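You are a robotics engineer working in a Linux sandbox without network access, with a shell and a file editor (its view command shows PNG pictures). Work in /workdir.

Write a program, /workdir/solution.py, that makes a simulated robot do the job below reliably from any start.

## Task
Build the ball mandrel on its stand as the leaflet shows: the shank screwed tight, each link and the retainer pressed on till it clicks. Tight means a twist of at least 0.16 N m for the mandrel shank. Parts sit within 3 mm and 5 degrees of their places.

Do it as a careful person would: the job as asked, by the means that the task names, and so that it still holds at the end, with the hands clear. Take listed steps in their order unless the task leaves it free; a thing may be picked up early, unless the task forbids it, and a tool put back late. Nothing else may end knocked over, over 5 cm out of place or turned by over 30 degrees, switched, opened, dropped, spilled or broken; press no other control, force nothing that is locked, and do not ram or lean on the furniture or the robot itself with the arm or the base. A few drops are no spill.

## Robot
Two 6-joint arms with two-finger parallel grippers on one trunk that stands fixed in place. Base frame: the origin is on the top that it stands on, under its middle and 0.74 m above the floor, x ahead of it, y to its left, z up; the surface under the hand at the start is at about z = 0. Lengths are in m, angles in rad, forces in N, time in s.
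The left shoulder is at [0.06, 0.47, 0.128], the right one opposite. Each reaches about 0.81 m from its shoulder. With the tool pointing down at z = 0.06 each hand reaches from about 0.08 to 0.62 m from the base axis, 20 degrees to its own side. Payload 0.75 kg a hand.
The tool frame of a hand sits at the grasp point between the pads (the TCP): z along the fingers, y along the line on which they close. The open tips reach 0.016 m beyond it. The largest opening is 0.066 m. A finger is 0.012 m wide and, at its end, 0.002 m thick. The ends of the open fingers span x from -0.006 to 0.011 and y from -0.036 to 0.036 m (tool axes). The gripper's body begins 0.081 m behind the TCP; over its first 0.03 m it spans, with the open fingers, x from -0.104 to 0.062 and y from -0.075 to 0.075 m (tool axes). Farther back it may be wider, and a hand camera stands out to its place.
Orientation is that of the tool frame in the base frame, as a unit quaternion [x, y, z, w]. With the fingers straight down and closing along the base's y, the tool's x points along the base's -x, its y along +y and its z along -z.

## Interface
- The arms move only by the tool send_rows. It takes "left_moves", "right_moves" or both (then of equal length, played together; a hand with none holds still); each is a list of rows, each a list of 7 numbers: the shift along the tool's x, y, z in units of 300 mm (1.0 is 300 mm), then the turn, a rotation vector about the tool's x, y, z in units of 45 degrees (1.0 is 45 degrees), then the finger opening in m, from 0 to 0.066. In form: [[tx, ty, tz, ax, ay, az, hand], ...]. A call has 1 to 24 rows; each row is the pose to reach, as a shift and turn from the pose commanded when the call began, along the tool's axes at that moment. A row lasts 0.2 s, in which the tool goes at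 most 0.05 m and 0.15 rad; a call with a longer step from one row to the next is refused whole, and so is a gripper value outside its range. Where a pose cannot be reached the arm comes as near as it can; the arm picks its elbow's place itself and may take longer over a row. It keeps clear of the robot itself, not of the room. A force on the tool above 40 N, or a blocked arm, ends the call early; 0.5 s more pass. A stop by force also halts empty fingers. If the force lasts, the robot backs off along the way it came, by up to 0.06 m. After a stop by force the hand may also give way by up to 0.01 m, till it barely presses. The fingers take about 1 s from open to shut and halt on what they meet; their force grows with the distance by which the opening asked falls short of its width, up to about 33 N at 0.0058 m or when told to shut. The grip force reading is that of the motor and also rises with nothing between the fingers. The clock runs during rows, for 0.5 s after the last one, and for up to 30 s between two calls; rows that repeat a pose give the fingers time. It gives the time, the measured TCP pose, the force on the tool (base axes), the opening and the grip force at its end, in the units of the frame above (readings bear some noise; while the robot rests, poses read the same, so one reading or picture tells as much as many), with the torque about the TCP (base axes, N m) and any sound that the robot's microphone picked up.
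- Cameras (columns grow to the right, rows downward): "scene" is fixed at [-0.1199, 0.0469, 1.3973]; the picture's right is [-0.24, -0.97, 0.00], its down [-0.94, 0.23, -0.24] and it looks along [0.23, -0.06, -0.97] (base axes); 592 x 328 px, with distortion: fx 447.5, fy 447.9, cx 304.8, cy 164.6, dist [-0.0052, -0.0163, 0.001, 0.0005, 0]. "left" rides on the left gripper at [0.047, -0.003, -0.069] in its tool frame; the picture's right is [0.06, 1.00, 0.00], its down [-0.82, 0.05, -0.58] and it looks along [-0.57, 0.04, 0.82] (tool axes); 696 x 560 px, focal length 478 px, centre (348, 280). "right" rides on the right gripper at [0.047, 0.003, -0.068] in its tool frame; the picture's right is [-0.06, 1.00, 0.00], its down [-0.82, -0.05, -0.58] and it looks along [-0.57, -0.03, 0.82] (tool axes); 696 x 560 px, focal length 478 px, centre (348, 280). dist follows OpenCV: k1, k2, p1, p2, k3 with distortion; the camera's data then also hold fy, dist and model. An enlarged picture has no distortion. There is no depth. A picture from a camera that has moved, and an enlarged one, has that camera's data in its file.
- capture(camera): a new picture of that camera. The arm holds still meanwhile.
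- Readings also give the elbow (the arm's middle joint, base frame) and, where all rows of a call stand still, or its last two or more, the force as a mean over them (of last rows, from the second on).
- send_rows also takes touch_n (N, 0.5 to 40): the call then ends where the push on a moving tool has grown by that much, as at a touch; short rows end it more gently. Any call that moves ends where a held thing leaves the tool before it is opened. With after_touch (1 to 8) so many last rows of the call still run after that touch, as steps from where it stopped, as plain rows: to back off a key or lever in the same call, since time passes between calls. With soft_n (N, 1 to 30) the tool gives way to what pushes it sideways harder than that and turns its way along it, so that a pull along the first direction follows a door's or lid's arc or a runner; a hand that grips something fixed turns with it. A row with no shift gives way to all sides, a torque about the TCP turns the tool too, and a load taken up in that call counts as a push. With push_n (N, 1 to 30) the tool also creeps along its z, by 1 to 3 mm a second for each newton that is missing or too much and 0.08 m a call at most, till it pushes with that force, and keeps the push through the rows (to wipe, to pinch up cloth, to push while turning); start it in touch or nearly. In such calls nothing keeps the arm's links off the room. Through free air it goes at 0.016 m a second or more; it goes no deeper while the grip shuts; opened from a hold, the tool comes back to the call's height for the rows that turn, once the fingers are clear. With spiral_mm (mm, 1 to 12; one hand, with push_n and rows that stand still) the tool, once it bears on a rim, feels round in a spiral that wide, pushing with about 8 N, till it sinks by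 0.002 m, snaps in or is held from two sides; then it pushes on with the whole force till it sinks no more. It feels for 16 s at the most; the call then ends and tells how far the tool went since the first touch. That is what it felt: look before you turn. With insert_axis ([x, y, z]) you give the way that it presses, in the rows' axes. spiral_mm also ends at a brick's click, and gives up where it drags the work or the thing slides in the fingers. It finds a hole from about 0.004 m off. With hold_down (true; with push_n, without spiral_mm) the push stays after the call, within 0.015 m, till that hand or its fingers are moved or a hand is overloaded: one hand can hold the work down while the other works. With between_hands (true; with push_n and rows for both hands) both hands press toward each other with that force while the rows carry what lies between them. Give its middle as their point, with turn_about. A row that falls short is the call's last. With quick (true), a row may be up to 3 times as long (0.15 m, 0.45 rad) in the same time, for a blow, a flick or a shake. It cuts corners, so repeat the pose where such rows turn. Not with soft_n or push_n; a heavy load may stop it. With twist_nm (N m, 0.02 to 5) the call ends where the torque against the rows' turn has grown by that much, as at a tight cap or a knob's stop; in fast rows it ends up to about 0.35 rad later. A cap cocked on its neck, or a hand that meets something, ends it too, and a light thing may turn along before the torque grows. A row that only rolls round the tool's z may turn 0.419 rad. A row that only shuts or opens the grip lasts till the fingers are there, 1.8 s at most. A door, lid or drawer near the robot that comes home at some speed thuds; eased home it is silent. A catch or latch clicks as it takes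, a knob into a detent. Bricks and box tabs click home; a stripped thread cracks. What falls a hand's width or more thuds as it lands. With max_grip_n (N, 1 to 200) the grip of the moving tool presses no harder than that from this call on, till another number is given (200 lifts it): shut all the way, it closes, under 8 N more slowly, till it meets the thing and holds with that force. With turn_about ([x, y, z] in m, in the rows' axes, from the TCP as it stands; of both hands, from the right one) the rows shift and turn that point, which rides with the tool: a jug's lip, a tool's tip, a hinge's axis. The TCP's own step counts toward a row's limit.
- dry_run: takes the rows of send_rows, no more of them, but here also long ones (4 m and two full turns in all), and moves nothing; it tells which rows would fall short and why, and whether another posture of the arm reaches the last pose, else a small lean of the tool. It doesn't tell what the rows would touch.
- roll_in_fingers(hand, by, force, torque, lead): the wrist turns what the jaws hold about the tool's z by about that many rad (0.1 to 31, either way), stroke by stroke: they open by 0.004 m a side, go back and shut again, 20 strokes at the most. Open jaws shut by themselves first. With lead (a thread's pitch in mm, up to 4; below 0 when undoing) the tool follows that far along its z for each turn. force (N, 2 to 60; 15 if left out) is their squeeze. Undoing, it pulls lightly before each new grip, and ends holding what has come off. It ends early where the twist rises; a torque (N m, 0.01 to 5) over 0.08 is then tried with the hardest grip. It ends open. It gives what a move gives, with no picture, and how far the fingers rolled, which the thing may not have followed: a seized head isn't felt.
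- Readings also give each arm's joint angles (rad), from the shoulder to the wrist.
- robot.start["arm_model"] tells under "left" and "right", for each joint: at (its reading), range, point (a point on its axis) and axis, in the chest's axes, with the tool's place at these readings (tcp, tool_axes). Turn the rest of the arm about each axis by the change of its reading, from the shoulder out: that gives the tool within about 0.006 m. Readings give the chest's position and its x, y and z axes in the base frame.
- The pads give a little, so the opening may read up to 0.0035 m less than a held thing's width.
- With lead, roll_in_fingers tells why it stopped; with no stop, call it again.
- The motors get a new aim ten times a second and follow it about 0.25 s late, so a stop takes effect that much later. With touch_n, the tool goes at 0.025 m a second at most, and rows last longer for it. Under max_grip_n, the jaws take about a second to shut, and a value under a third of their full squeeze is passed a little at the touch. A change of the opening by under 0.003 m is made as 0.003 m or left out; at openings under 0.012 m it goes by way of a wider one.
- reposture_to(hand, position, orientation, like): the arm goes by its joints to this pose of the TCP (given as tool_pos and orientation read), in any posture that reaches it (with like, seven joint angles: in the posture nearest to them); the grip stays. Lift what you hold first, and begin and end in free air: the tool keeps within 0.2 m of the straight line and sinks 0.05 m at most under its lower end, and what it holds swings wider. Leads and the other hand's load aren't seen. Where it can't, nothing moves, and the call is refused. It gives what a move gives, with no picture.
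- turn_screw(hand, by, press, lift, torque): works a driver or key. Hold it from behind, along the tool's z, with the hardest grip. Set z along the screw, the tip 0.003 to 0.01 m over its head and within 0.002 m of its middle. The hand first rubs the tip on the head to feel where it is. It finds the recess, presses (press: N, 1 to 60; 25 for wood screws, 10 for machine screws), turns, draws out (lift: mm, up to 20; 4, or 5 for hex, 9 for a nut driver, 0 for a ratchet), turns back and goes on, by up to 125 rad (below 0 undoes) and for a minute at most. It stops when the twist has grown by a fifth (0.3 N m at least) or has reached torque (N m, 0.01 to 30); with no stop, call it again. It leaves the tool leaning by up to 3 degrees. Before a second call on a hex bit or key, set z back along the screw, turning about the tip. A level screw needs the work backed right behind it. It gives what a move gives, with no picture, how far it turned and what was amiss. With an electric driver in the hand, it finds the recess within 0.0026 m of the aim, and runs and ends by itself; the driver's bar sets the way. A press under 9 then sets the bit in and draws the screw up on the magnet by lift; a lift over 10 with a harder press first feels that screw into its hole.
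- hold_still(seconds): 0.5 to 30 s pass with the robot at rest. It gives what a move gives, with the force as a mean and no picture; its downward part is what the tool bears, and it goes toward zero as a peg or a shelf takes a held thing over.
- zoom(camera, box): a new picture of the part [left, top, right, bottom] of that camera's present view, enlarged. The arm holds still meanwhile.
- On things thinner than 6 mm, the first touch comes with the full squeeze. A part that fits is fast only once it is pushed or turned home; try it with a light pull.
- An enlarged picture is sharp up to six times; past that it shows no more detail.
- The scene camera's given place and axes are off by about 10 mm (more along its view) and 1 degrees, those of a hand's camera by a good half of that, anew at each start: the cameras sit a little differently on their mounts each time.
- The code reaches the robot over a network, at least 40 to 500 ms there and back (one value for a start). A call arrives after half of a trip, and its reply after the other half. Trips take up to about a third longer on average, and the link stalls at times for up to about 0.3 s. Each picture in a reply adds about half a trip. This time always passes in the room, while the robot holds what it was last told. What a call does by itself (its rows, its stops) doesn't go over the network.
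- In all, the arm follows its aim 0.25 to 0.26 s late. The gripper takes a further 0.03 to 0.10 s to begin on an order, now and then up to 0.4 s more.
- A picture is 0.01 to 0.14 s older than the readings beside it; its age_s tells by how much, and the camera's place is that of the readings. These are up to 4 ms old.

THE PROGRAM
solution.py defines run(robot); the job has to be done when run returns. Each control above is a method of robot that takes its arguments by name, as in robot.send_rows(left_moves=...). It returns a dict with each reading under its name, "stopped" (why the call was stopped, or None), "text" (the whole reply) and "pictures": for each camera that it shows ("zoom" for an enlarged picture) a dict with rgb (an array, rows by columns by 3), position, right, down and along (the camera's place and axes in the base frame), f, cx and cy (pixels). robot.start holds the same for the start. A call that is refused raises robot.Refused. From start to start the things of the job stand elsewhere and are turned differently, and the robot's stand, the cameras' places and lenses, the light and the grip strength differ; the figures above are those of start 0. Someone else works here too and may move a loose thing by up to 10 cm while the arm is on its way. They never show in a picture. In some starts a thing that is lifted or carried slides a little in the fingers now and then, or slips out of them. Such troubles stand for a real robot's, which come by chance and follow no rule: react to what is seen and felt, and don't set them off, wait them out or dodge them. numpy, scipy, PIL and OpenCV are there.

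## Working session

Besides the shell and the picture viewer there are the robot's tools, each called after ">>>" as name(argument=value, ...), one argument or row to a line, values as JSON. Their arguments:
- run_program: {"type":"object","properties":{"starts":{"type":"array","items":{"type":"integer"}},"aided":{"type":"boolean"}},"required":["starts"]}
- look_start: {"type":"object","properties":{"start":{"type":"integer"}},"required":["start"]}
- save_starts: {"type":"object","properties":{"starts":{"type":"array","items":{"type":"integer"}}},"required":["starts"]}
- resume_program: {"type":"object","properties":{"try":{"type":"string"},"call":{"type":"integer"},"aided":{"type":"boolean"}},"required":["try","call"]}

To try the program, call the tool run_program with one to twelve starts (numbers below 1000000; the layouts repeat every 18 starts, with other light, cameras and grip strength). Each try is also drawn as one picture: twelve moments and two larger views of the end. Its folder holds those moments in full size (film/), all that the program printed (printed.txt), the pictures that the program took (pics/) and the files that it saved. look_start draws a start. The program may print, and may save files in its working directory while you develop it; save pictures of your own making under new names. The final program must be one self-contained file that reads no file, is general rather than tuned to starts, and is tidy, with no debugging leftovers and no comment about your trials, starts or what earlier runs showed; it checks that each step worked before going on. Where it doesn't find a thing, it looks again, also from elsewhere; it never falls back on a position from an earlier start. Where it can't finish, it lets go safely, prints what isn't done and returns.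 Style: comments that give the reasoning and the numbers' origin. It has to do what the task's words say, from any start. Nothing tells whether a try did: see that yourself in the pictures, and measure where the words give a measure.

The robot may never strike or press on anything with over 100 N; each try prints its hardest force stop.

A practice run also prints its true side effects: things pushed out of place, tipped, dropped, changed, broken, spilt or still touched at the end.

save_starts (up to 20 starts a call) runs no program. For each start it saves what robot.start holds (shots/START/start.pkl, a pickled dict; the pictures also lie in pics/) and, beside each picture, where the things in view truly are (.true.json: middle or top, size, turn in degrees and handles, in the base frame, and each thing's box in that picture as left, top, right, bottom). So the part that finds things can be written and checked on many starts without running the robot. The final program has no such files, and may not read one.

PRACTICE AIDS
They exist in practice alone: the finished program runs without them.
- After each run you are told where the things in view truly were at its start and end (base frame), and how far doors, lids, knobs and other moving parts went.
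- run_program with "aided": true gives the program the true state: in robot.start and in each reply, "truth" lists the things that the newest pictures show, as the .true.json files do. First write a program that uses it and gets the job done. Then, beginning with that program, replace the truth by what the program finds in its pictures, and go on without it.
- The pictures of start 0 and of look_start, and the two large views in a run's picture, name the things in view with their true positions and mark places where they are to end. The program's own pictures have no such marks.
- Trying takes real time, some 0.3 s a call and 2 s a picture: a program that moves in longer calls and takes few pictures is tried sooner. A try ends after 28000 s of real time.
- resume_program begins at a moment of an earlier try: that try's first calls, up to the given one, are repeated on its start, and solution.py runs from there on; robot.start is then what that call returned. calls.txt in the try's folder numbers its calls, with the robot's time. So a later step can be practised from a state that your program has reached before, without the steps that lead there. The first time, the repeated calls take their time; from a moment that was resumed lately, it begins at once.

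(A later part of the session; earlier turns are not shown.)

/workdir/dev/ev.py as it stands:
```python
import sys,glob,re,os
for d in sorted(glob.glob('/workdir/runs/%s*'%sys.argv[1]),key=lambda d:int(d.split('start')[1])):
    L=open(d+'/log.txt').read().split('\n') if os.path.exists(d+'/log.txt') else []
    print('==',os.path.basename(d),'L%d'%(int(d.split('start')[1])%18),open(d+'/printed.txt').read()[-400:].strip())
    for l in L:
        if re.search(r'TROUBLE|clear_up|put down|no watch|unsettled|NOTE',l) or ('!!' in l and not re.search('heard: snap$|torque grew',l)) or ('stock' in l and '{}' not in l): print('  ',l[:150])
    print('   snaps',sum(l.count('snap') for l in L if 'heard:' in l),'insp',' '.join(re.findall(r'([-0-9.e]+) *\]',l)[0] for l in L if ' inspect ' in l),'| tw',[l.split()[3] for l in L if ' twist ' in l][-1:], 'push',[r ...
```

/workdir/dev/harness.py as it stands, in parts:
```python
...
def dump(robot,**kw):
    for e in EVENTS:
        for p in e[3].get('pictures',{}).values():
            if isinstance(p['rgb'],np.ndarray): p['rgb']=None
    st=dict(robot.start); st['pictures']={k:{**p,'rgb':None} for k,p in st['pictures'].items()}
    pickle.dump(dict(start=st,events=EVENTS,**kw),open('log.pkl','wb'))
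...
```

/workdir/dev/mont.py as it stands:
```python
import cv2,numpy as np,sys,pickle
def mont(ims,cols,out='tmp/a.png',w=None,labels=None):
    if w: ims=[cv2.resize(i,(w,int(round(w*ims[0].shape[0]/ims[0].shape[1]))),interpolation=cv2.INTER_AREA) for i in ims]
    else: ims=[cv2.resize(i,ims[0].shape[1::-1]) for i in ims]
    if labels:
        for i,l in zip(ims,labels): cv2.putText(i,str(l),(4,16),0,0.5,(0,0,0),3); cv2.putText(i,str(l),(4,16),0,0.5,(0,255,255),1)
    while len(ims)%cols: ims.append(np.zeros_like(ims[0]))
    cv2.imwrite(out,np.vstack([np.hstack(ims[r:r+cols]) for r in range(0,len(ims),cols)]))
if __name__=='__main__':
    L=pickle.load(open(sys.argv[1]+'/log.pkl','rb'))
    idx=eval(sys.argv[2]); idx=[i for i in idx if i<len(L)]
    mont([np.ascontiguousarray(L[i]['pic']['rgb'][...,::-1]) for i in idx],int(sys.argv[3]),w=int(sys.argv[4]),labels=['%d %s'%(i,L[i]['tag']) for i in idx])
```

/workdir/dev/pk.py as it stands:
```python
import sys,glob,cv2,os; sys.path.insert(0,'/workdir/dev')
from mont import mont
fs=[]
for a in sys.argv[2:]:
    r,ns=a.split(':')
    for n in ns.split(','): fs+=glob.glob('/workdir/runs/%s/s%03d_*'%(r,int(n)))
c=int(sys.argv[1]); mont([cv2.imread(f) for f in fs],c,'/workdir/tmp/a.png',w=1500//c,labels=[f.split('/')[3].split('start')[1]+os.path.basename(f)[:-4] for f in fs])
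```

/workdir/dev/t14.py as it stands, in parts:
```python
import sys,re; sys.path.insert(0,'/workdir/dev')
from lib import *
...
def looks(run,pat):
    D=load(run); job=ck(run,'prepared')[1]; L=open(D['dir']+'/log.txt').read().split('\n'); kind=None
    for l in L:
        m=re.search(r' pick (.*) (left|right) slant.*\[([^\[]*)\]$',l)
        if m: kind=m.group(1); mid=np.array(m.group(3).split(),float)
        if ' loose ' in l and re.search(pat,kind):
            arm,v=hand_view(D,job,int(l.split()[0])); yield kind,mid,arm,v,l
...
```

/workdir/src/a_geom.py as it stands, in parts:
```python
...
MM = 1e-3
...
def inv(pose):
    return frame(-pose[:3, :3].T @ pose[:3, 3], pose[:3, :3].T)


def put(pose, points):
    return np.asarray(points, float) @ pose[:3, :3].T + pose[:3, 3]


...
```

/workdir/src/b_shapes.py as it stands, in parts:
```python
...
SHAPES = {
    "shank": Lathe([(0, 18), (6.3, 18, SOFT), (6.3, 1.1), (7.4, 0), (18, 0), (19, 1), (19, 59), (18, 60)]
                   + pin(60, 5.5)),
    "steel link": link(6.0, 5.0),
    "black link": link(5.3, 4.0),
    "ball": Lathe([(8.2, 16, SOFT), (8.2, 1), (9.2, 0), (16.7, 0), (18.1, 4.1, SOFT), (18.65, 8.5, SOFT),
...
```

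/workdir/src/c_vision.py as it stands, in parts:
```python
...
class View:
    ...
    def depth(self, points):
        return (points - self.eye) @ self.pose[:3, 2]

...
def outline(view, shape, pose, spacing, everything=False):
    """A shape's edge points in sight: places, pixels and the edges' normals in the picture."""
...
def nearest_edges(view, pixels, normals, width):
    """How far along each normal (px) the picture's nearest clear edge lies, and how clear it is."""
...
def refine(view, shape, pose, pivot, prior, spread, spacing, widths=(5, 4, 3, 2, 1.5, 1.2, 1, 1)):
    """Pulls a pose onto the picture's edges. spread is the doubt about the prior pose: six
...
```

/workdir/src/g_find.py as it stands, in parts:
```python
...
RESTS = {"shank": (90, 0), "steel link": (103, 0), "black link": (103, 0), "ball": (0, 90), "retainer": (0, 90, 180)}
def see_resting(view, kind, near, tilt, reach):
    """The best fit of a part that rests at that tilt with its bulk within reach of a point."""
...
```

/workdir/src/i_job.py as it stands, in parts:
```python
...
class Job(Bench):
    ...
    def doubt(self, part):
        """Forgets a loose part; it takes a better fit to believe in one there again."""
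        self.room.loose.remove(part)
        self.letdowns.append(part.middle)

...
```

>>> run_program(
  starts=[56,57,58,59,60,61,62,63,64,65,68,47],
)

```text
start 56: the program ran to its end; ended at 1012 s after 766 calls; force stops 0; side effects: none; picture: runs/030_start56/film.png
truly, at the start (base frame, m): mandrel ball middle [0.355, 0.076, 0.009], turned 34.0 degrees; mandrel ball middle [0.207, 0.096, 0.009], turned -163.0 degrees; mandrel ball middle [0.378, 0.219, 0.009], turned 141.0 degrees; mandrel shank middle [0.304, -0.203, 0.019], turned 27.0 degrees; steel mandrel link middle [0.266, 0.073, 0.01], turned -63.0 degrees; black mandrel link middle [0.386, -0.116, 0.01], turned 126.0 degrees; blue ball retainer middle [0.177, -0.019, 0.009], turned 170.0 degrees; leaflet middle [0.54, -0.09, 0.133], turned -88.0 degrees
truly, at the end (base frame, m): mandrel ball middle [0.288, -0.072, 0.172], turned -30.0 degrees; mandrel ball middle [0.288, -0.072, 0.109], turned -8.0 degrees; mandrel ball middle [0.288, -0.072, 0.141], turned 40.0 degrees; mandrel shank middle [0.288, -0.072, 0.084], turned 143.0 degrees; black mandrel link middle [0.288, -0.072, 0.171], turned -22.0 degrees; blue ball retainer middle [0.288, -0.072, 0.191], turned -147.0 degrees
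The mandrel is built.

start 57: the program ran to its end; ended at 1206 s after 743 calls; force stops 0; side effects: none; picture: runs/030_start57/film.png
truly, at the start (base frame, m): mandrel ball middle [0.315, 0.231, 0.009], turned -5.0 degrees; mandrel ball middle [0.112, 0.038, 0.009], turned 124.0 degrees; mandrel ball middle [0.166, 0.155, 0.009], turned 84.0 degrees; mandrel shank middle [0.33, 0.094, 0.019], turned 121.0 degrees; steel mandrel link middle [0.335, -0.226, 0.01], turned -110.0 degrees; black mandrel link middle [0.214, -0.178, 0.01], turned -150.0 degrees; blue ball retainer middle [0.394, -0.205, 0.009], turned -97.0 degrees; leaflet middle [0.562, -0.109, 0.133], turned -88.0 degrees
truly, at the end (base frame, m): mandrel ball middle [0.288, -0.072, 0.141], turned 167.0 degrees; mandrel ball middle [0.288, -0.072, 0.172], turned -148.0 degrees; mandrel ball middle [0.288, -0.072, 0.109], turned -81.0 degrees; mandrel shank middle [0.288, -0.072, 0.084], turned 41.0 degrees; steel mandrel link middle [0.288, -0.072, 0.139], turned -13.0 degrees; black mandrel link middle [0.288, -0.072, 0.171], turned -11.0 degrees; blue ball retainer middle [0.288, -0.072, 0.191], turned -141.0 degrees
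The mandrel is built.

start 58: the program ran to its end; ended at 784 s after 570 calls; force stops 0; side effects: none; picture: runs/030_start58/film.png
truly, at the start (base frame, m): mandrel ball middle [0.081, -0.164, 0.009], turned 18.0 degrees; mandrel ball middle [0.075, -0.248, 0.009], turned -23.0 degrees; mandrel ball middle [0.22, 0.05, 0.009], turned 26.0 degrees; mandrel shank middle [0.222, 0.25, 0.019], turned 1.0 degrees; steel mandrel link middle [0.011, 0.286, 0.01], turned -60.0 degrees; black mandrel link middle [0.12, 0.197, 0.01], turned -159.0 degrees; blue ball retainer middle [0.137, 0.353, 0.009], turned 171.0 degrees
truly, at the end (base frame, m): mandrel ball middle [0.112, 0.072, 0.141], turned 174.0 degrees; mandrel ball middle [0.112, 0.072, 0.109], turned 134.0 degrees; mandrel ball middle [0.112, 0.072, 0.172], turned 81.0 degrees; mandrel shank middle [0.112, 0.072, 0.084], turned 7.0 degrees; steel mandrel link middle [0.112, 0.072, 0.139], turned 2.0 degrees; black mandrel link middle [0.112, 0.072, 0.171], turned 25.0 degrees; blue ball retainer middle [0.112, 0.072, 0.191], turned 37.0 degrees
The mandrel is built.

start 59: the program ran to its end; ended at 1062 s after 670 calls; force stops 1, the hardest at 40 N; side effects: none; picture: runs/030_start59/film.png
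truly, at the start (base frame, m): mandrel ball middle [0.186, -0.073, 0.009], turned 159.0 degrees; mandrel ball middle [0.138, 0.005, 0.009], turned 123.0 degrees; mandrel ball middle [0.26, 0.279, 0.009], turned 12.0 degrees; mandrel shank middle [0.203, 0.375, 0.019], turned -100.0 degrees; steel mandrel link middle [0.233, -0.176, 0.01], turned 59.0 degrees; black mandrel link middle [0.327, -0.25, 0.01], turned -135.0 degrees; blue ball retainer middle [0.382, -0.026, 0.009], turned 159.0 degrees; leaflet middle [0.614, 0.104, 0.133], turned -82.0 degrees
truly, at the end (base frame, m): mandrel ball middle [0.288, 0.028, 0.141], turned 84.0 degrees; mandrel ball middle [0.288, 0.028, 0.172], turned 48.0 degrees; mandrel ball middle [0.288, 0.028, 0.109], turned -168.0 degrees; mandrel shank middle [0.288, 0.028, 0.084], turned 24.0 degrees; steel mandrel link middle [0.288, 0.028, 0.139], turned -165.0 degrees; black mandrel link middle [0.288, 0.028, 0.171], turned -42.0 degrees; blue ball retainer middle [0.288, 0.028, 0.191], turned 139.0 degrees
The mandrel is built.

start 60: the program ran to its end; ended at 1307 s after 824 calls; force stops 0; side effects: none; picture: runs/030_start60/film.png
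truly, at the start (base frame, m): mandrel ball middle [0.243, 0.119, 0.009], turned -24.0 degrees; mandrel ball middle [0.312, 0.072, 0.009], turned -55.0 degrees; mandrel ball middle [0.427, 0.029, 0.009], turned -152.0 degrees; mandrel shank middle [0.124, 0.058, 0.019], turned 143.0 degrees; steel mandrel link middle [0.389, -0.18, 0.01], turned -56.0 degrees; black mandrel link middle [0.189, -0.109, 0.01], turned 101.0 degrees; blue ball retainer middle [0.054, -0.129, 0.009], turned -117.0 degrees; leaflet middle [0.594, -0.189, 0.133], turned -97.0 degrees
truly, at the end (base frame, m): mandrel ball middle [0.289, -0.072, 0.109], turned -96.0 degrees; mandrel ball middle [0.288, -0.072, 0.172], turned -126.0 degrees; mandrel ball middle [0.288, -0.072, 0.141], turned 90.0 degrees; mandrel shank middle [0.288, -0.072, 0.084], turned -177.0 degrees; steel mandrel link middle [0.288, -0.072, 0.139], turned 143.0 degrees; black mandrel link middle [0.288, -0.072, 0.171], turned 150.0 degrees; blue ball retainer middle [0.288, -0.072, 0.191], turned 73.0 degrees; leaflet middle [0.594, -0.189, 0.133], turned -97.0 degrees
The mandrel is built.

start 61: the program ran to its end; ended at 1090 s after 645 calls; force stops 0; side effects: none; picture: runs/030_start61/film.png
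truly, at the start (base frame, m): mandrel ball middle [0.403, 0.304, 0.009], turned -71.0 degrees; mandrel ball middle [0.323, 0.053, 0.009], turned -154.0 degrees; mandrel ball middle [0.411, 0.196, 0.009], turned -144.0 degrees; mandrel shank middle [0.172, -0.177, 0.019], turned -90.0 degrees; steel mandrel link middle [0.285, -0.186, 0.01], turned 17.0 degrees; black mandrel link middle [0.237, -0.266, 0.01], turned -172.0 degrees; blue ball retainer middle [0.415, -0.33, 0.009], turned 114.0 degrees; leaflet middle [0.612, 0.048, 0.133], turned -77.0 degrees
truly, at the end (base frame, m): mandrel ball middle [0.288, -0.072, 0.109], turned -51.0 degrees; mandrel ball middle [0.288, -0.072, 0.172], turned 137.0 degrees; mandrel ball middle [0.288, -0.073, 0.141], turned 120.0 degrees; mandrel shank middle [0.288, -0.072, 0.084], turned -28.0 degrees; steel mandrel link middle [0.288, -0.072, 0.139], turned 150.0 degrees; black mandrel link middle [0.288, -0.072, 0.171], turned 157.0 degrees; blue ball retainer middle [0.288, -0.072, 0.191], turned -1.0 degrees
The mandrel is built.

start 62: the program ran to its end; ended at 1084 s after 838 calls; force stops 0; side effects: none; picture: runs/030_start62/film.png
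truly, at the start (base frame, m): mandrel ball middle [0.383, 0.201, 0.009], turned -112.0 degrees; mandrel ball middle [0.32, 0.112, 0.009], turned 90.0 degrees; mandrel ball middle [0.133, 0.167, 0.009], turned 134.0 degrees; mandrel shank middle [0.112, -0.09, 0.019], turned 170.0 degrees; steel mandrel link middle [0.158, -0.179, 0.01], turned -73.0 degrees; black mandrel link middle [0.355, -0.2, 0.01], turned -30.0 degrees; blue ball retainer middle [0.443, -0.202, 0.009], turned 120.0 degrees; leaflet middle [0.576, 0.056, 0.133], turned -89.0 degrees
truly, at the end (base frame, m): mandrel ball middle [0.288, -0.073, 0.141], turned -77.0 degrees; mandrel ball middle [0.288, -0.072, 0.172], turned 140.0 degrees; mandrel ball middle [0.288, -0.073, 0.109], turned -46.0 degrees; mandrel shank middle [0.288, -0.072, 0.084], turned 167.0 degrees; steel mandrel link middle [0.288, -0.072, 0.139], turned -17.0 degrees; black mandrel link middle [0.288, -0.072, 0.171], turned 142.0 degrees; blue ball retainer middle [0.288, -0.072, 0.191], turned 92.0 degrees
The mandrel is built.

start 63: the program ran to its end; ended at 881 s after 617 calls; force stops 0; side effects: none; picture: runs/030_start63/film.png
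truly, at the start (base frame, m): mandrel ball middle [0.05, 0.172, 0.009], turned 120.0 degrees; mandrel ball middle [0.09, 0.286, 0.009], turned -95.0 degrees; mandrel ball middle [0.119, 0.168, 0.009], turned -83.0 degrees; mandrel shank middle [0.139, -0.021, 0.019], turned 120.0 degrees; steel mandrel link middle [0.26, -0.082, 0.01], turned 134.0 degrees; black mandrel link middle [0.26, -0.002, 0.01], turned 46.0 degrees; blue ball retainer middle [0.127, -0.161, 0.009], turned -96.0 degrees; leaflet middle [0.556, -0.057, 0.133], turned -106.0 degrees
truly, at the end (base frame, m): mandrel ball middle [0.238, 0.078, 0.141], turned -51.0 degrees; mandrel ball middle [0.238, 0.078, 0.109], turned 85.0 degrees; mandrel ball middle [0.238, 0.078, 0.172], turned 141.0 degrees; mandrel shank middle [0.238, 0.078, 0.084], turned -39.0 degrees; steel mandrel link middle [0.238, 0.078, 0.139], turned -46.0 degrees; black mandrel link middle [0.238, 0.078, 0.171], turned -29.0 degrees; blue ball retainer middle [0.238, 0.078, 0.191], turned 50.0 degrees
The mandrel is built.

start 64: the program ran to its end; ended at 995 s after 585 calls; force stops 0; side effects: none; picture: runs/030_start64/film.png
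truly, at the start (base frame, m): mandrel ball middle [0.085, 0.224, 0.009], turned 128.0 degrees; mandrel ball middle [0.005, 0.091, 0.009], turned 146.0 degrees; mandrel ball middle [0.224, 0.112, 0.009], turned -123.0 degrees; mandrel shank middle [0.331, 0.256, 0.019], turned 132.0 degrees; steel mandrel link middle [0.183, -0.208, 0.01], turned -54.0 degrees; black mandrel link middle [0.148, -0.266, 0.01], turned 175.0 degrees; blue ball retainer middle [0.295, -0.202, 0.009], turned -25.0 degrees; leaflet middle [0.476, -0.078, 0.133], turned -95.0 degrees
truly, at the end (base frame, m): mandrel ball middle [0.188, -0.072, 0.109], turned -30.0 degrees; mandrel ball middle [0.188, -0.072, 0.172], turned 113.0 degrees; mandrel ball middle [0.188, -0.072, 0.141], turned 21.0 degrees; mandrel shank middle [0.188, -0.072, 0.084], turned 34.0 degrees; steel mandrel link middle [0.188, -0.072, 0.139], turned -21.0 degrees; black mandrel link middle [0.188, -0.072, 0.171], turned -15.0 degrees; blue ball retainer middle [0.188, -0.072, 0.191], turned 153.0 degrees
The mandrel is built.

start 65: the program ran to its end; ended at 868 s after 633 calls; force stops 0; side effects: none; picture: runs/030_start65/film.png
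truly, at the start (base frame, m): mandrel ball middle [0.484, 0.211, 0.009], turned -32.0 degrees; mandrel ball middle [0.347, -0.174, 0.009], turned -18.0 degrees; mandrel ball middle [0.151, 0.006, 0.009], turned -74.0 degrees; mandrel shank middle [0.238, 0.232, 0.019], turned 21.0 degrees; steel mandrel link middle [0.26, -0.256, 0.01], turned 35.0 degrees; black mandrel link middle [0.299, 0.04, 0.01], turned 162.0 degrees; blue ball retainer middle [0.408, -0.154, 0.009], turned -8.0 degrees; leaflet middle [0.555, -0.178, 0.133], turned -96.0 degrees
truly, at the end (base frame, m): mandrel ball middle [0.288, -0.072, 0.172], turned -116.0 degrees; mandrel ball middle [0.288, -0.072, 0.109], turned -64.0 degrees; mandrel ball middle [0.288, -0.072, 0.141], turned -43.0 degrees; mandrel shank middle [0.288, -0.072, 0.084], turned 179.0 degrees; steel mandrel link middle [0.288, -0.072, 0.139], turned 148.0 degrees; black mandrel link middle [0.288, -0.072, 0.171], turned -29.0 degrees; blue ball retainer middle [0.288, -0.072, 0.191], turned 6.0 degrees; leaflet middle [0.555, -0.178, 0.133], turned -96.0 degrees
The mandrel is built.

start 68: the program ran to its end; ended at 1040 s after 715 calls; force stops 6, the hardest at 40 N; side effects: none; picture: runs/030_start68/film.png
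truly, at the start (base frame, m): mandrel ball middle [0.452, -0.143, 0.009], turned 170.0 degrees; mandrel ball middle [0.409, 0.124, 0.009], turned 146.0 degrees; mandrel ball middle [0.505, -0.309, 0.009], turned 165.0 degrees; mandrel shank middle [0.553, -0.068, 0.019], turned 38.0 degrees; steel mandrel link middle [0.45, 0.251, 0.01], turned 0.0 degrees; black mandrel link middle [0.434, 0.302, 0.01], turned 13.0 degrees; blue ball retainer middle [0.316, 0.125, 0.009], turned 141.0 degrees; leaflet middle [0.18, 0.048, 0.133], turned 90.0 degrees
truly, at the end (base frame, m): mandrel ball middle [0.412, -0.027, 0.141], turned 130.0 degrees; mandrel ball middle [0.412, -0.028, 0.172], turned -110.0 degrees; mandrel ball middle [0.412, -0.028, 0.109], turned 130.0 degrees; mandrel shank middle [0.412, -0.028, 0.084], turned -55.0 degrees; steel mandrel link middle [0.412, -0.028, 0.139], turned 59.0 degrees; black mandrel link middle [0.412, -0.028, 0.171], turned 58.0 degrees; blue ball retainer middle [0.412, -0.028, 0.191], turned -77.0 degrees
The mandrel is built.

start 47: the program ran to its end; ended at 1221 s after 733 calls; force stops 1, the hardest at 40 N; side effects: none; picture: runs/030_start47/film.png
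truly, at the start (base frame, m): mandrel ball middle [0.484, 0.211, 0.009], turned -32.0 degrees; mandrel ball middle [0.347, -0.174, 0.009], turned -18.0 degrees; mandrel ball middle [0.151, 0.006, 0.009], turned -74.0 degrees; mandrel shank middle [0.238, 0.232, 0.019], turned 21.0 degrees; steel mandrel link middle [0.26, -0.256, 0.01], turned 35.0 degrees; black mandrel link middle [0.299, 0.04, 0.01], turned 162.0 degrees; blue ball retainer middle [0.408, -0.154, 0.009], turned -8.0 degrees; leaflet middle [0.555, -0.178, 0.133], turned -96.0 degrees
truly, at the end (base frame, m): mandrel ball middle [0.288, -0.072, 0.172], turned -116.0 degrees; mandrel ball middle [0.288, -0.072, 0.109], turned -62.0 degrees; mandrel ball middle [0.288, -0.072, 0.141], turned -42.0 degrees; mandrel shank middle [0.288, -0.072, 0.084], turned -166.0 degrees; steel mandrel link middle [0.288, -0.072, 0.139], turned 153.0 degrees; black mandrel link middle [0.288, -0.072, 0.171], turned -22.0 degrees; blue ball retainer middle [0.288, -0.072, 0.191], turned 4.0 degrees; leaflet middle [0.555, -0.178, 0.133], turned -96.0 degrees
The mandrel is built.
```

```bash
cd /workdir; python3 dev/ev.py 030 | grep -v unsettled
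```

```text
== 030_start47 L11 The mandrel is built.
    144  256.7   !! left stops so far: 1, the hardest at 40 N | stopped in row 2 (left hand): the force on the tool passed its limit at 40 N (the reading
    144  256.7 TROUBLE the left hand met something
    151  274.7 put down shank [0.216 0.129 0.024] 90
    179  321.5   !! left stops so far: 1, the hardest at 40 N | stopped in row 6 (left hand): the held thing left the tool; the commanded pose is now the
    179  321.5 TROUBLE the shank slipped out of the fingers
    473  803.4   !! right heard: snap | stops so far: 1, the hardest at 40 N
    598 1006.6   !! right heard: snap | stops so far: 1, the hardest at 40 N
    725 1205.0   !! right heard: snap | stops so far: 1, the hardest at 40 N
   snaps 3 insp 7.04 0.02 -0.34 1.14 0.1 0.01 1.31 -0.65 -0.15 1.99 0.04 | tw ['0.26'] push ['14.1', '16.2', '26.0']
== 030_start56 L2 The mandrel is built.
   snaps 3 insp 7.08 0.04 0.05 1.14 0.18 0.03 1.27 -0.54 -0.25 1.84 0.27 | tw ['0.29'] push ['22.6', '18.9', '15.0']
== 030_start57 L3 The mandrel is built.
     84  166.9 TROUBLE the shank is no longer where it was
     93  181.2 TROUBLE the shank lies otherwise than it seemed
     99  197.8 TROUBLE the shank lies otherwise than it seemed
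    109  219.7 TROUBLE the shank is no longer where it was
    118  233.4 TROUBLE the shank lies otherwise than it seemed
    124  249.9 TROUBLE the shank lies otherwise than it seemed
    135  274.2 TROUBLE the shank is no longer where it was
    234  413.3 stock; missing {'shank': 1}
   snaps 3 insp 7.13 -0.17 -0.03 1.35 -0.25 -0.15 1.14 -0.41 -0.2 1.64 0.43 | tw ['0.25'] push ['19.5', '18.5', '29.1']
== 030_start58 L4 The mandrel is built.
    484  673.3 TROUBLE the retainer is no longer where it was
   snaps 3 insp 7.17 0.07 -0.24 1.24 -0.14 -0.1 1.09 -0.42 -0.2 1.83 0.16 | tw ['0.41'] push ['18.2', '20.5', '29.5']
== 030_start59 L5 The mandrel is built.
    256  433.2   !! right stops so far: 1, the hardest at 40 N | stopped in row 3 (right hand): the force on the tool passed its limit at 40 N (the readi
    256  433.2 TROUBLE the right hand met something
    263  447.9 put down steel link [ 0.241 -0.179  0.019] 103
    401  650.2   !! left heard: snap | stops so far: 1, the hardest at 40 N
    527  843.0   !! left heard: snap | stops so far: 1, the hardest at 40 N
    661 1043.8   !! left heard: snap | stops so far: 1, the hardest at 40 N
   snaps 3 insp 7.01 0.12 -0.34 0.93 -0.47 -0.35 0.84 -0.6 -0.17 1.72 0.25 | tw ['0.3'] push ['16.2', '20.2', '25.4']
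== 030_start60 L6 The mandrel is built.
    424  711.8 TROUBLE the ball sat askew
    426  715.8 put down ball [0.148 0.083 0.021] 1
   snaps 3 insp 7.2 -0. -0.24 0.73 0.43 12.81 -0. 1.08 -0.53 -0.22 1.74 0.35 | tw ['0.29'] push ['24.4', '15.2', '30.9']
== 030_start61 L7 The mandrel is built.
   snaps 3 insp 7.17 -0.02 -0.08 1.37 -0.75 -0.45 1.24 -0.4 -0.18 1.75 0.34 | tw ['0.25'] push ['16.7', '24.2', '17.9']
== 030_start62 L8 The mandrel is built.
   snaps 3 insp 7.09 0.08 -0.4 0.95 0.28 -0.04 1.25 -0.33 -0.22 1.58 0.12 | tw ['0.52'] push ['15.5', '14.8', '25.3']
== 030_start63 L9 The mandrel is built.
    396  576.9 put down black link [ 0.221 -0.074  0.021] 103
   snaps 3 insp 7.09 -0.04 -0.48 0.75 -0.15 -0.18 0.94 -0.65 -0.2 1.42 0.05 | tw ['0.32'] push ['17.3', '16.7', '21.1']
== 030_start64 L10 The mandrel is built.
   snaps 3 insp 7.23 0.06 -0.17 1.07 0.18 0.04 1.2 -0.33 -0.13 1.79 0.39 | tw ['0.3'] push ['12.5', '22.2', '16.5']
== 030_start65 L11 The mandrel is built.
   snaps 3 insp 7.02 0.24 -0.13 1.17 -0.31 -0.2 1.15 -0.71 -0.25 1.89 0.23 | tw ['0.29'] push ['17.1', '19.2', '17.0']
== 030_start68 L14 The mandrel is built.
     66  111.6   !! right stops so far: 1, the hardest at 40 N | stopped in row 5 (right hand): the force on the tool passed its limit at 40 N (the readi
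     69  114.4   !! right stops so far: 2, the hardest at 40 N | stopped in row 7 (right hand): the force on the tool passed its limit at 40 N (the readi
     69  114.4 TROUBLE the right arm was stopped on its way
     71  116.7   !! right stops so far: 3, the hardest at 40 N | stopped in row 7 (right hand): the force on the tool passed its limit at 40 N (the readi
     71  116.7   clear_up: the right arm was stopped on its way
     73  119.1   !! right stops so far: 4, the hardest at 40 N | stopped in row 8 (right hand): the force on the tool passed its limit at 40 N (the readi
     73  119.1   clear_up: the right arm was stopped on its way
     75  121.5   !! right stops so far: 5, the hardest at 40 N | stopped in row 8 (right hand): the force on the tool passed its limit at 40 N (the readi
     75  121.5   clear_up: the right arm was stopped on its way
     75  121.5 TROUBLE there is no way to the stand with the shank
     77  123.6   !! right stops so far: 6, the hardest at 40 N | stopped in row 7 (right hand): the force on the tool passed its limit at 40 N (the readi
     77  123.6   clear_up: the right arm was stopped on its way
     81  136.5 TROUBLE there is no way to the stand with the shank
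     84  144.8 put down shank [ 0.154 -0.25   0.026] 90
    285  451.9   !! right stops so far: 6, the hardest at 40 N | stopped in row 8 (right hand): the held thing left the tool; the commanded pose is now t
    285  451.9 TROUBLE the ball slipped out of the fingers
    435  654.7   !! right heard: snap | stops so far: 6, the hardest at 40 N
    562  831.4   !! right heard: snap | stops so far: 6, the hardest at 40 N
    707 1026.8   !! right heard: snap | stops so far: 6, the hardest at 40 N
   snaps 3 insp 7.48 0.05 -0.4 1.19 -0.67 -0.29 1.23 -0.78 -0.18 1.79 0.12 | tw ['0.29'] push ['16.9', '17.8', '13.6']
```

```bash
cd /workdir; ls runs | tail -3; mkdir -p keep && cp solution.py keep/sol_030.py && cp -r src keep/src_030; echo 47; awk '$1>=128 && $1<=146' runs/030_start47/log.txt | cut -c1-190; echo 59; awk '$1>=243 && $1<=257' runs/030_start59/log.txt | cut -c1-190
```

```text
030_start64
030_start65
030_start68
47
 128  234.6      [ -0.3  -0.2 -19.2   0.2  -0.2] -2.8 -2.8
 129  236.2      [ -0.   -0.2 -17.9   0.2  -0.2] -2.2 -2.2
 130  237.7      [ -0.7  -0.  -15.6  -0.    0.3] -0.6 -2.2
 131  239.1      [ -0.8   0.2 -15.6  -0.2   0.4] 0.6 -2.2
 132  240.6      [ -0.8   0.2 -15.6  -0.2   0.4] 1.1 -2.2
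 133  242.1      [ -0.8   0.2 -15.6  -0.2   0.5] 3.2 -2.2
 134  243.6      [ -0.7   0.2 -15.4  -0.2   0.3] 4.2 -2.2
 136  243.6   held 0.64 [ 7.2 -0.   7.7] slant 70.2 side 0.2 w 0.0374
 136  243.6    view 0.81 0.76 len 221 217 stack [-0.2 -0.9 -1.5] seen [ 1.  -1.3  0.6] tilt [-0.3  0.4  0. ]
 136  243.6   mouth off [0.6 0.1 0.1] at [ 2.9 -0.2 -0.5]
 144  256.7   !! left stops so far: 1, the hardest at 40 N | stopped in row 2 (left hand): the force on the tool passed its limit at 40 N (the readings are from after the stop); the commande
 144  256.7 TROUBLE the left hand met something
59
 243  416.1      [  0.6  -0.1 -10.7   0.   -0. ] -0.1 1.7
 244  417.5      [ -0.2   0.3 -10.2  -0.2   0.2] 1.7 1.7
 245  418.8      [-0.5 -0.1 -8.1 -0.1  0.1] 1.7 1.7
 246  420.2      [-0.4 -0.1 -7.8 -0.1 -0. ] 2.8 1.7
 247  421.6      [ 0.3 -0.6 -6.4 -0.1 -0. ] 3.3 1.7
 248  422.9      [ 0.4 -0.6 -6.2 -0.3 -0. ] 3.4 1.7
 249  424.2      [ 0.5 -0.8 -6.  -0.3 -0.1] 4.9 1.7
 250  425.6      [ 0.2 -1.4 -5.2 -0.5 -0.3] 5.8 1.7
 252  425.6   held 0.72 [3.4 0.1 8.5] slant 77.3 side 0.8 w 0.0233
 252  425.6    view 0.68 0.87 len 277 156 stack [ 1.5 -0.6  1.5] seen [0.6 1.  2.4] tilt [-0.3 -0.3  0. ]
 252  425.6    view 0.72 0.82 len 36 169 stack [ 0.3 -2.1 -0.9] seen [-0.3  2.   0.9] tilt [-0. -0. -0.]
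 252  425.6   mouth off [ 0.3 -1.1  1.6] at [-0.3 -2.2 -5.3]
 256  433.2   !! right stops so far: 1, the hardest at 40 N | stopped in row 3 (right hand): the force on the tool passed its limit at 40 N (the readings are from after the stop); the comman
 256  433.2 TROUBLE the right hand met something
```

```bash
cd /workdir && awk '$1>=40 && $1<=260' runs/030_start57/log.txt | grep -v "^ *[0-9]* *[0-9.]*      \[" | head -64 | cut -c1-150; ls runs/030_start57 | grep "^s0" | sed -n '12,50p' | tr '\n' ' '
```

```text
  40   78.1 left stand 0.86 [ 1.44  0.87  0.64 -0.35  1.59  1.43] [ 0.7  1.1  1.5  0.2 -0.5  0.1]
  43   84.6 left stand 0.89 [ 1.08  0.33  1.58  0.1   0.9  -0.27] [ 0.7 -1.   1.4 -0.8 -0.3  0.2]
  46   88.3 left stand 0.86 [ 1.37  0.47  1.34 -0.29  1.11  0.95] [ 0.1  0.8  0.2  0.1 -0.3  0.2]
  46   88.3 left errors [-0.2  0.6  0.  -5.8  0.  -0.4] 13 [ 0.3039 -0.0601]
  51   97.9 right stand 0.76 [ 1.04  0.12  1.67  0.    1.36 -0.01] [-24.4  -1.    1.    1.7  -0.1   1.5]
  54  102.9 right stand 0.83 [ 0.7  -0.17  2.53  1.14  0.41 -1.6 ] [ 5.1 -4.   0.9  0.3 -0.1 -0.8]
  58  112.7 right stand 0.82 [ 1.57 -0.01  2.34 -1.03  0.7   1.83] [-0.7 -1.5 -0.2  0.1 -0.5  0.3]
  62  121.9 right stand 0.9 [ 0.64  0.59  1.11  0.32  1.58 -1.99] [-2.4  3.9  0.1  0.2  0.3 -0. ]
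  66  130.3 right stand 0.83 [1.2  0.56 0.99 0.   1.59 1.99] [-2.5 -1.7 -0.5 -0.6  0.   0.2]
  66  130.3 right errors [ 0.9  0.5 -1.  -1.5  2.1  4.5] 55 [ 0.2818 -0.0704]
  69  135.9 scene 0.88 [ 29.1 -16.2  12.3  -0.4  -0.6  -0.1]
  69  135.9 checkpoint prepared
  71  135.9   identified shank 0.8 [0.331 0.087 0.019] 90 [-0.12  0.63]
  72  135.9   identified black link 0.82 [ 0.213 -0.175  0.011] 103 [-0.97 -0.02]
  73  135.9   identified ball 0.89 [0.158 0.16  0.009] 0 [0.3  0.44]
  74  135.9   identified ball 0.88 [0.308 0.237 0.009] 0 [0.38 0.5 ]
  75  135.9   identified ball 0.89 [0.103 0.041 0.009] 0 [0.29 0.42]
  76  135.9   identified steel link 0.84 [ 0.332 -0.22   0.011] 103 [-0.14 -0.  ]
  77  135.9   identified retainer 0.99 [ 0.389 -0.205  0.009] 0 [-0.01 -0.74]
  77  135.9 stock; missing {}
  79  160.3 pick shank left slant -65 cost 3.76 open 0.056 [ 0.94  0.31  1.93  0.1   0.47 -0.18] [0.331 0.087 0.019]
  80  160.3   loose 0.63 [ 0.7 -1.5  0.5] -0.12 0.66
  84  166.9   loose 0.54 [-0.4 -0.3 -0.2] -0.22 0.68
  84  166.9 TROUBLE the shank is no longer where it was
  89  173.0   identified shank 0.8 [0.331 0.087 0.019] 90 [-0.12  0.63]
  89  173.0 stock; missing {}
  91  180.1 pick shank left slant -65 cost 3.76 open 0.056 [ 0.94  0.31  1.93  0.1   0.47 -0.18] [0.331 0.087 0.019]
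  93  181.2   loose 0.61 [-28.6  48.2  -0.6] -0.09 0.79
  93  181.2 TROUBLE the shank lies otherwise than it seemed
  95  187.1 stock; missing {}
  98  197.8 pick shank left slant 65 cost 2.23 open 0.056 [ 0.97  0.92  0.83 -0.03  1.82 -0.07] [0.335 0.081 0.019]
  99  197.8   loose 0.82 [ 30.1 -50.3  -1.9] -0.38 0.87
  99  197.8 TROUBLE the shank lies otherwise than it seemed
 102  210.1 stock; missing {}
 104  214.0 pick shank left slant -65 cost 3.77 open 0.056 [ 0.93  0.32  1.92  0.1   0.47 -0.19] [0.333 0.085 0.019]
 106  215.2   loose 0.6 [-0.8  0.8  0.1] -0.12 0.65
 109  219.7   loose 0.54 [-0.3 -0.7 -0.5] -0.21 0.68
 109  219.7 TROUBLE the shank is no longer where it was
 114  225.7   identified shank 0.8 [0.331 0.087 0.019] 90 [-0.12  0.63]
 114  225.7 stock; missing {}
 116  232.2 pick shank left slant -65 cost 3.76 open 0.056 [ 0.94  0.31  1.93  0.1   0.47 -0.18] [0.331 0.087 0.019]
 118  233.4   loose 0.59 [-28.6  48.5  -0.9] -0.09 0.79
 118  233.4 TROUBLE the shank lies otherwise than it seemed
 120  239.4 stock; missing {}
 123  249.9 pick shank left slant 65 cost 2.23 open 0.056 [ 0.97  0.92  0.84 -0.03  1.82 -0.07] [0.335 0.081 0.019]
 124  249.9   loose 0.79 [ 30.2 -50.6  -1.9] -0.38 0.87
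 124  249.9 TROUBLE the shank lies otherwise than it seemed
 127  262.8 stock; missing {}
 129  266.7 pick shank left slant -65 cost 3.77 open 0.056 [ 0.93  0.32  1.92  0.1   0.47 -0.2 ] [0.333 0.085 0.019]
 131  267.8   loose 0.63 [-1.   1.   0.4] -0.12 0.66
 135  274.2   loose 0.54 [ 0.  -0.9 -0.4] -0.22 0.68
 135  274.2 TROUBLE the shank is no longer where it was
 234  413.3 stock; missing {'shank': 1}
 236  413.3   identified shank 0.8 [0.331 0.087 0.019] 90 [-0.12  0.63]
 237  413.3   identified black link 0.82 [ 0.213 -0.175  0.011] 103 [-0.99 -0.02]
 238  413.3   identified ball 0.89 [0.158 0.16  0.009] 0 [0.3  0.44]
 239  413.3   identified ball 0.88 [0.308 0.237 0.009] 0 [0.38 0.51]
 240  413.3   identified ball 0.86 [0.103 0.041 0.009] 0 [0.29 0.42]
 241  413.3   identified retainer 0.98 [ 0.389 -0.205  0.009] 0 [-0.01 -0.74]
 242  413.3   identified steel link 0.83 [ 0.332 -0.22   0.011] 103 [-0.14 -0.  ]
 242  413.3 stock; missing {}
 244  438.9 pick shank left slant -65 cost 3.76 open 0.056 [ 0.94  0.31  1.93  0.1   0.47 -0.18] [0.331 0.087 0.019]
 246  440.1   loose 0.6 [ 1.  -1.1  0.3] -0.12 0.66
 249  445.3   loose 0.55 [-0.2 -1.  -0.2] -0.21 0.67
s012_cal.jpg s013_spot.jpg s014_spot.jpg s015_spot.jpg s016_spot.jpg s017_spot.jpg s018_spot.jpg s019_spot.jpg s020_loose.jpg s021_loose.jpg s022_spot.jpg s023_loose.jpg s024_loose.jpg s025_loose.jpg s026_loose.jpg s027_spot.jpg s028_loose.jpg s029_loose.jpg s030_loose.jpg s031_loose.jpg s032_spot.jpg s033_spot.jpg s034_spot.jpg s035_spot.jpg s036_spot.jpg s037_spot.jpg s038_spot.jpg s039_spot.jpg s040_spot.jpg s041_spot.jpg s042_spot.jpg s043_spot.jpg s044_spot.jpg s045_spot.jpg s046_spot.jpg s047_spot.jpg s048_spot.jpg s049_spot.jpg s050_spot.jpg 
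```

```bash
cd /workdir && python3 dev/pk.py 3 030_start57:13,20,21,23,24,25
```

```text
(no output)
```

View /workdir/tmp/a.png

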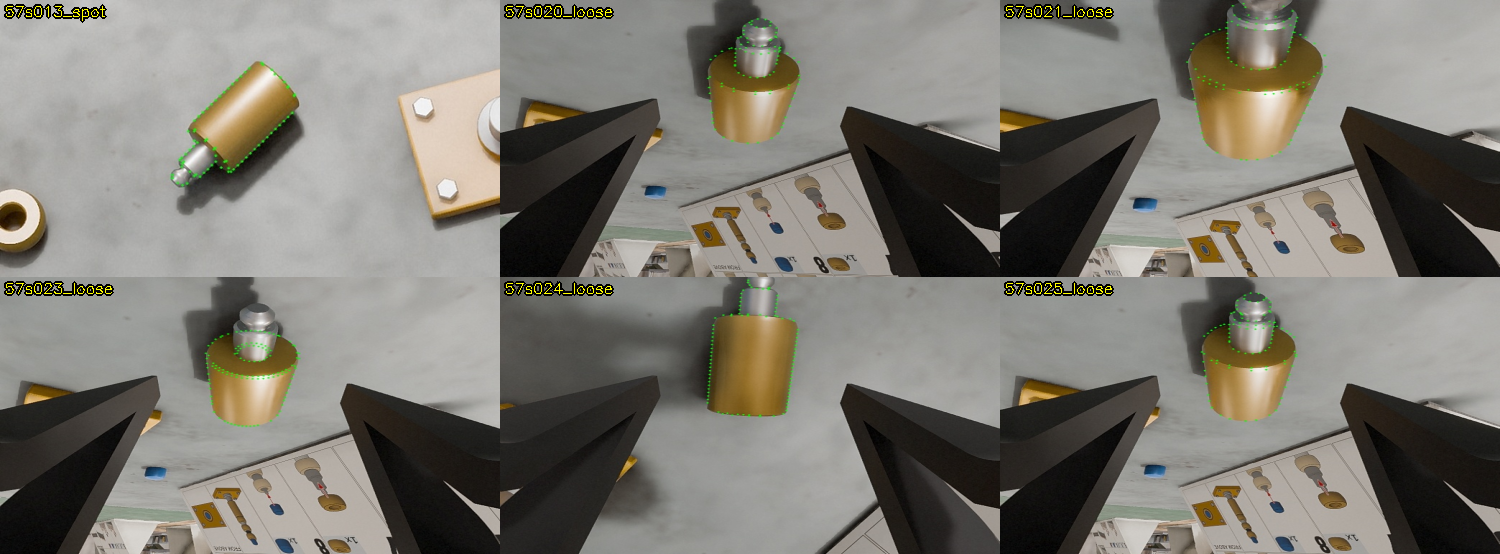

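```bash
cd /workdir && cat > dev/t15.py <<'EOF'
import sys,re; sys.path.insert(0,'/workdir/dev')
from lib import *
from t14 import looks
from collections import defaultdict
out=[]
for d in sorted(glob.glob('runs/030*')+glob.glob('runs/026*')):
    run=os.path.basename(d)
    seen=Counter()
    for kind,mid,arm,v,l in looks(run,'.'):
        sc=float(l.split()[3])
        if sc<0.53 or seen[kind]>=(4 if kind=='shank' else 2): continue
        seen[kind]+=1
        sh=SHAPES[kind]; tilt=RESTS[kind][0]
        f=see_resting(v,kind,mid,tilt,0.025)
        f=refine(v,sh,f.pose,sh.bulk,f.pose,doubt((8,8,2),(1.5,1.5,5)),0.7*MM)
        if f.score<0.5: continue
        out.append((run,int(l.split()[0]),kind,f.pose,f.score,mid))
        pts,px,nr=outline(v,sh,f.pose,0.7*MM)
        off,cl=nearest_edges(v,px,nr,1)
        loc=put(inv(f.pose),pts)
        out[-1]+=(np.c_[np.hypot(loc[:,0],loc[:,1])/MM,loc[:,2]/MM,cl*(abs(off)<1.2),off*v.depth(pts)/v.f/MM],)
pickle.dump(out,open('tmp/loosefits.pkl','wb'))
for kind in SHAPES:
    A=np.vstack([o[-1] for o in out if o[2]==kind]); sh=SHAPES[kind]; n=sum(o[2]==kind for o in out)
    print(kind,n,'scores',np.percentile([o[4] for o in out if o[2]==kind],[0,10,50]).round(2))
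    used=np.zeros(len(A),bool)
    for r,z,s in zip(sh.r/MM,sh.z/MM,sh.sharp):
        m=(abs(A[:,0]-r)<0.02)&(abs(A[:,1]-z)<0.02); used|=m
        if m.sum()>n: print('   rim %.1f %.1f %s n %.0f hit %.2f'%(r,z,'sharp' if s else 'soft',m.sum()/n,A[m,2].mean()))
    print('   sides n %.0f hit %.2f'%((~used).sum()/n,A[~used,2].mean()))
EOF
time python3 dev/t15.py; grep -h -B1 "no longer where" runs/02[2-6]*/log.txt runs/030*/log.txt | grep " loose" | awk '{print $4,$(NF-1),$NF}' | sort | tr '\n' ';'
```

```text
shank 58 scores [0.54 0.71 0.81]
   rim 6.3 1.1 sharp n 2 hit 0.97
   rim 7.4 0.0 sharp n 4 hit 0.91
   rim 18.0 0.0 sharp n 35 hit 0.84
   rim 19.0 1.0 sharp n 38 hit 0.88
   rim 19.0 59.0 sharp n 39 hit 0.67
   rim 18.0 60.0 sharp n 33 hit 0.41
   rim 8.0 60.0 sharp n 2 hit 0.79
   rim 8.0 76.8 sharp n 15 hit 0.46
   rim 6.8 78.0 sharp n 11 hit 0.77
   rim 5.5 82.5 soft n 1 hit 0.45
   rim 5.5 85.0 soft n 2 hit 0.23
   rim 3.3 88.0 sharp n 6 hit 0.70
   sides n 194 hit 0.89
steel link 42 scores [0.53 0.59 0.74]
   rim 6.0 1.2 sharp n 9 hit 0.86
   rim 7.1 0.0 sharp n 24 hit 0.62
   rim 11.1 0.0 sharp n 43 hit 0.76
   rim 12.0 0.9 sharp n 31 hit 0.68
   rim 12.0 13.1 sharp n 29 hit 0.77
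   rim 11.1 14.0 sharp n 25 hit 0.71
   rim 8.0 14.0 sharp n 2 hit 0.97
   rim 8.0 30.8 sharp n 18 hit 0.80
   rim 6.8 32.0 sharp n 14 hit 0.63
   rim 5.0 39.0 soft n 2 hit 0.62
   rim 3.0 42.0 sharp n 7 hit 0.59
   sides n 89 hit 0.76
black link 43 scores [0.69 0.74 0.8 ]
   rim 5.3 1.2 sharp n 7 hit 0.89
   rim 6.4 0.0 sharp n 22 hit 0.64
   rim 11.1 0.0 sharp n 47 hit 0.86
   rim 12.0 0.9 sharp n 34 hit 0.77
   rim 12.0 13.1 sharp n 30 hit 0.79
   rim 11.1 14.0 sharp n 23 hit 0.57
   rim 8.0 14.0 sharp n 1 hit 0.87
   rim 8.0 30.8 sharp n 19 hit 0.71
   rim 6.8 32.0 sharp n 13 hit 0.70
   rim 4.0 39.0 soft n 1 hit 0.88
   rim 2.4 42.0 sharp n 5 hit 0.88
   sides n 83 hit 0.95
ball 46 scores [0.91 0.93 0.96]
   rim 8.2 16.0 soft n 34 hit 0.96
   rim 16.7 0.0 sharp n 47 hit 0.95
   rim 18.1 4.1 soft n 4 hit 0.99
   rim 18.6 8.5 soft n 5 hit 0.97
   rim 18.1 12.9 soft n 3 hit 0.94
   rim 16.7 17.0 sharp n 104 hit 0.99
   rim 9.2 17.0 sharp n 48 hit 0.89
   rim 8.2 16.0 sharp n 34 hit 0.96
   sides n 18 hit 0.96
retainer 42 scores [0.86 0.95 0.99]
   rim 12.0 0.0 sharp n 39 hit 0.99
   rim 12.0 12.5 soft n 4 hit 0.99
   rim 10.5 16.0 sharp n 69 hit 0.98
   sides n 16 hit 0.98
0.02 0.01 -0.01;0.03 0.11 0.03;0.04 -0.0 -0.0;0.04 0.13 -0.01;0.13 0.04 -0.01;0.13 0.33 -0.03;0.51 0.42 0.05;0.52 0.42 0.05;0.54 -0.21 0.68;0.54 -0.22 0.68;0.54 -0.22 0.68;
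real	2m36.509s
user	2m54.239s
sys	0m0.409s
```

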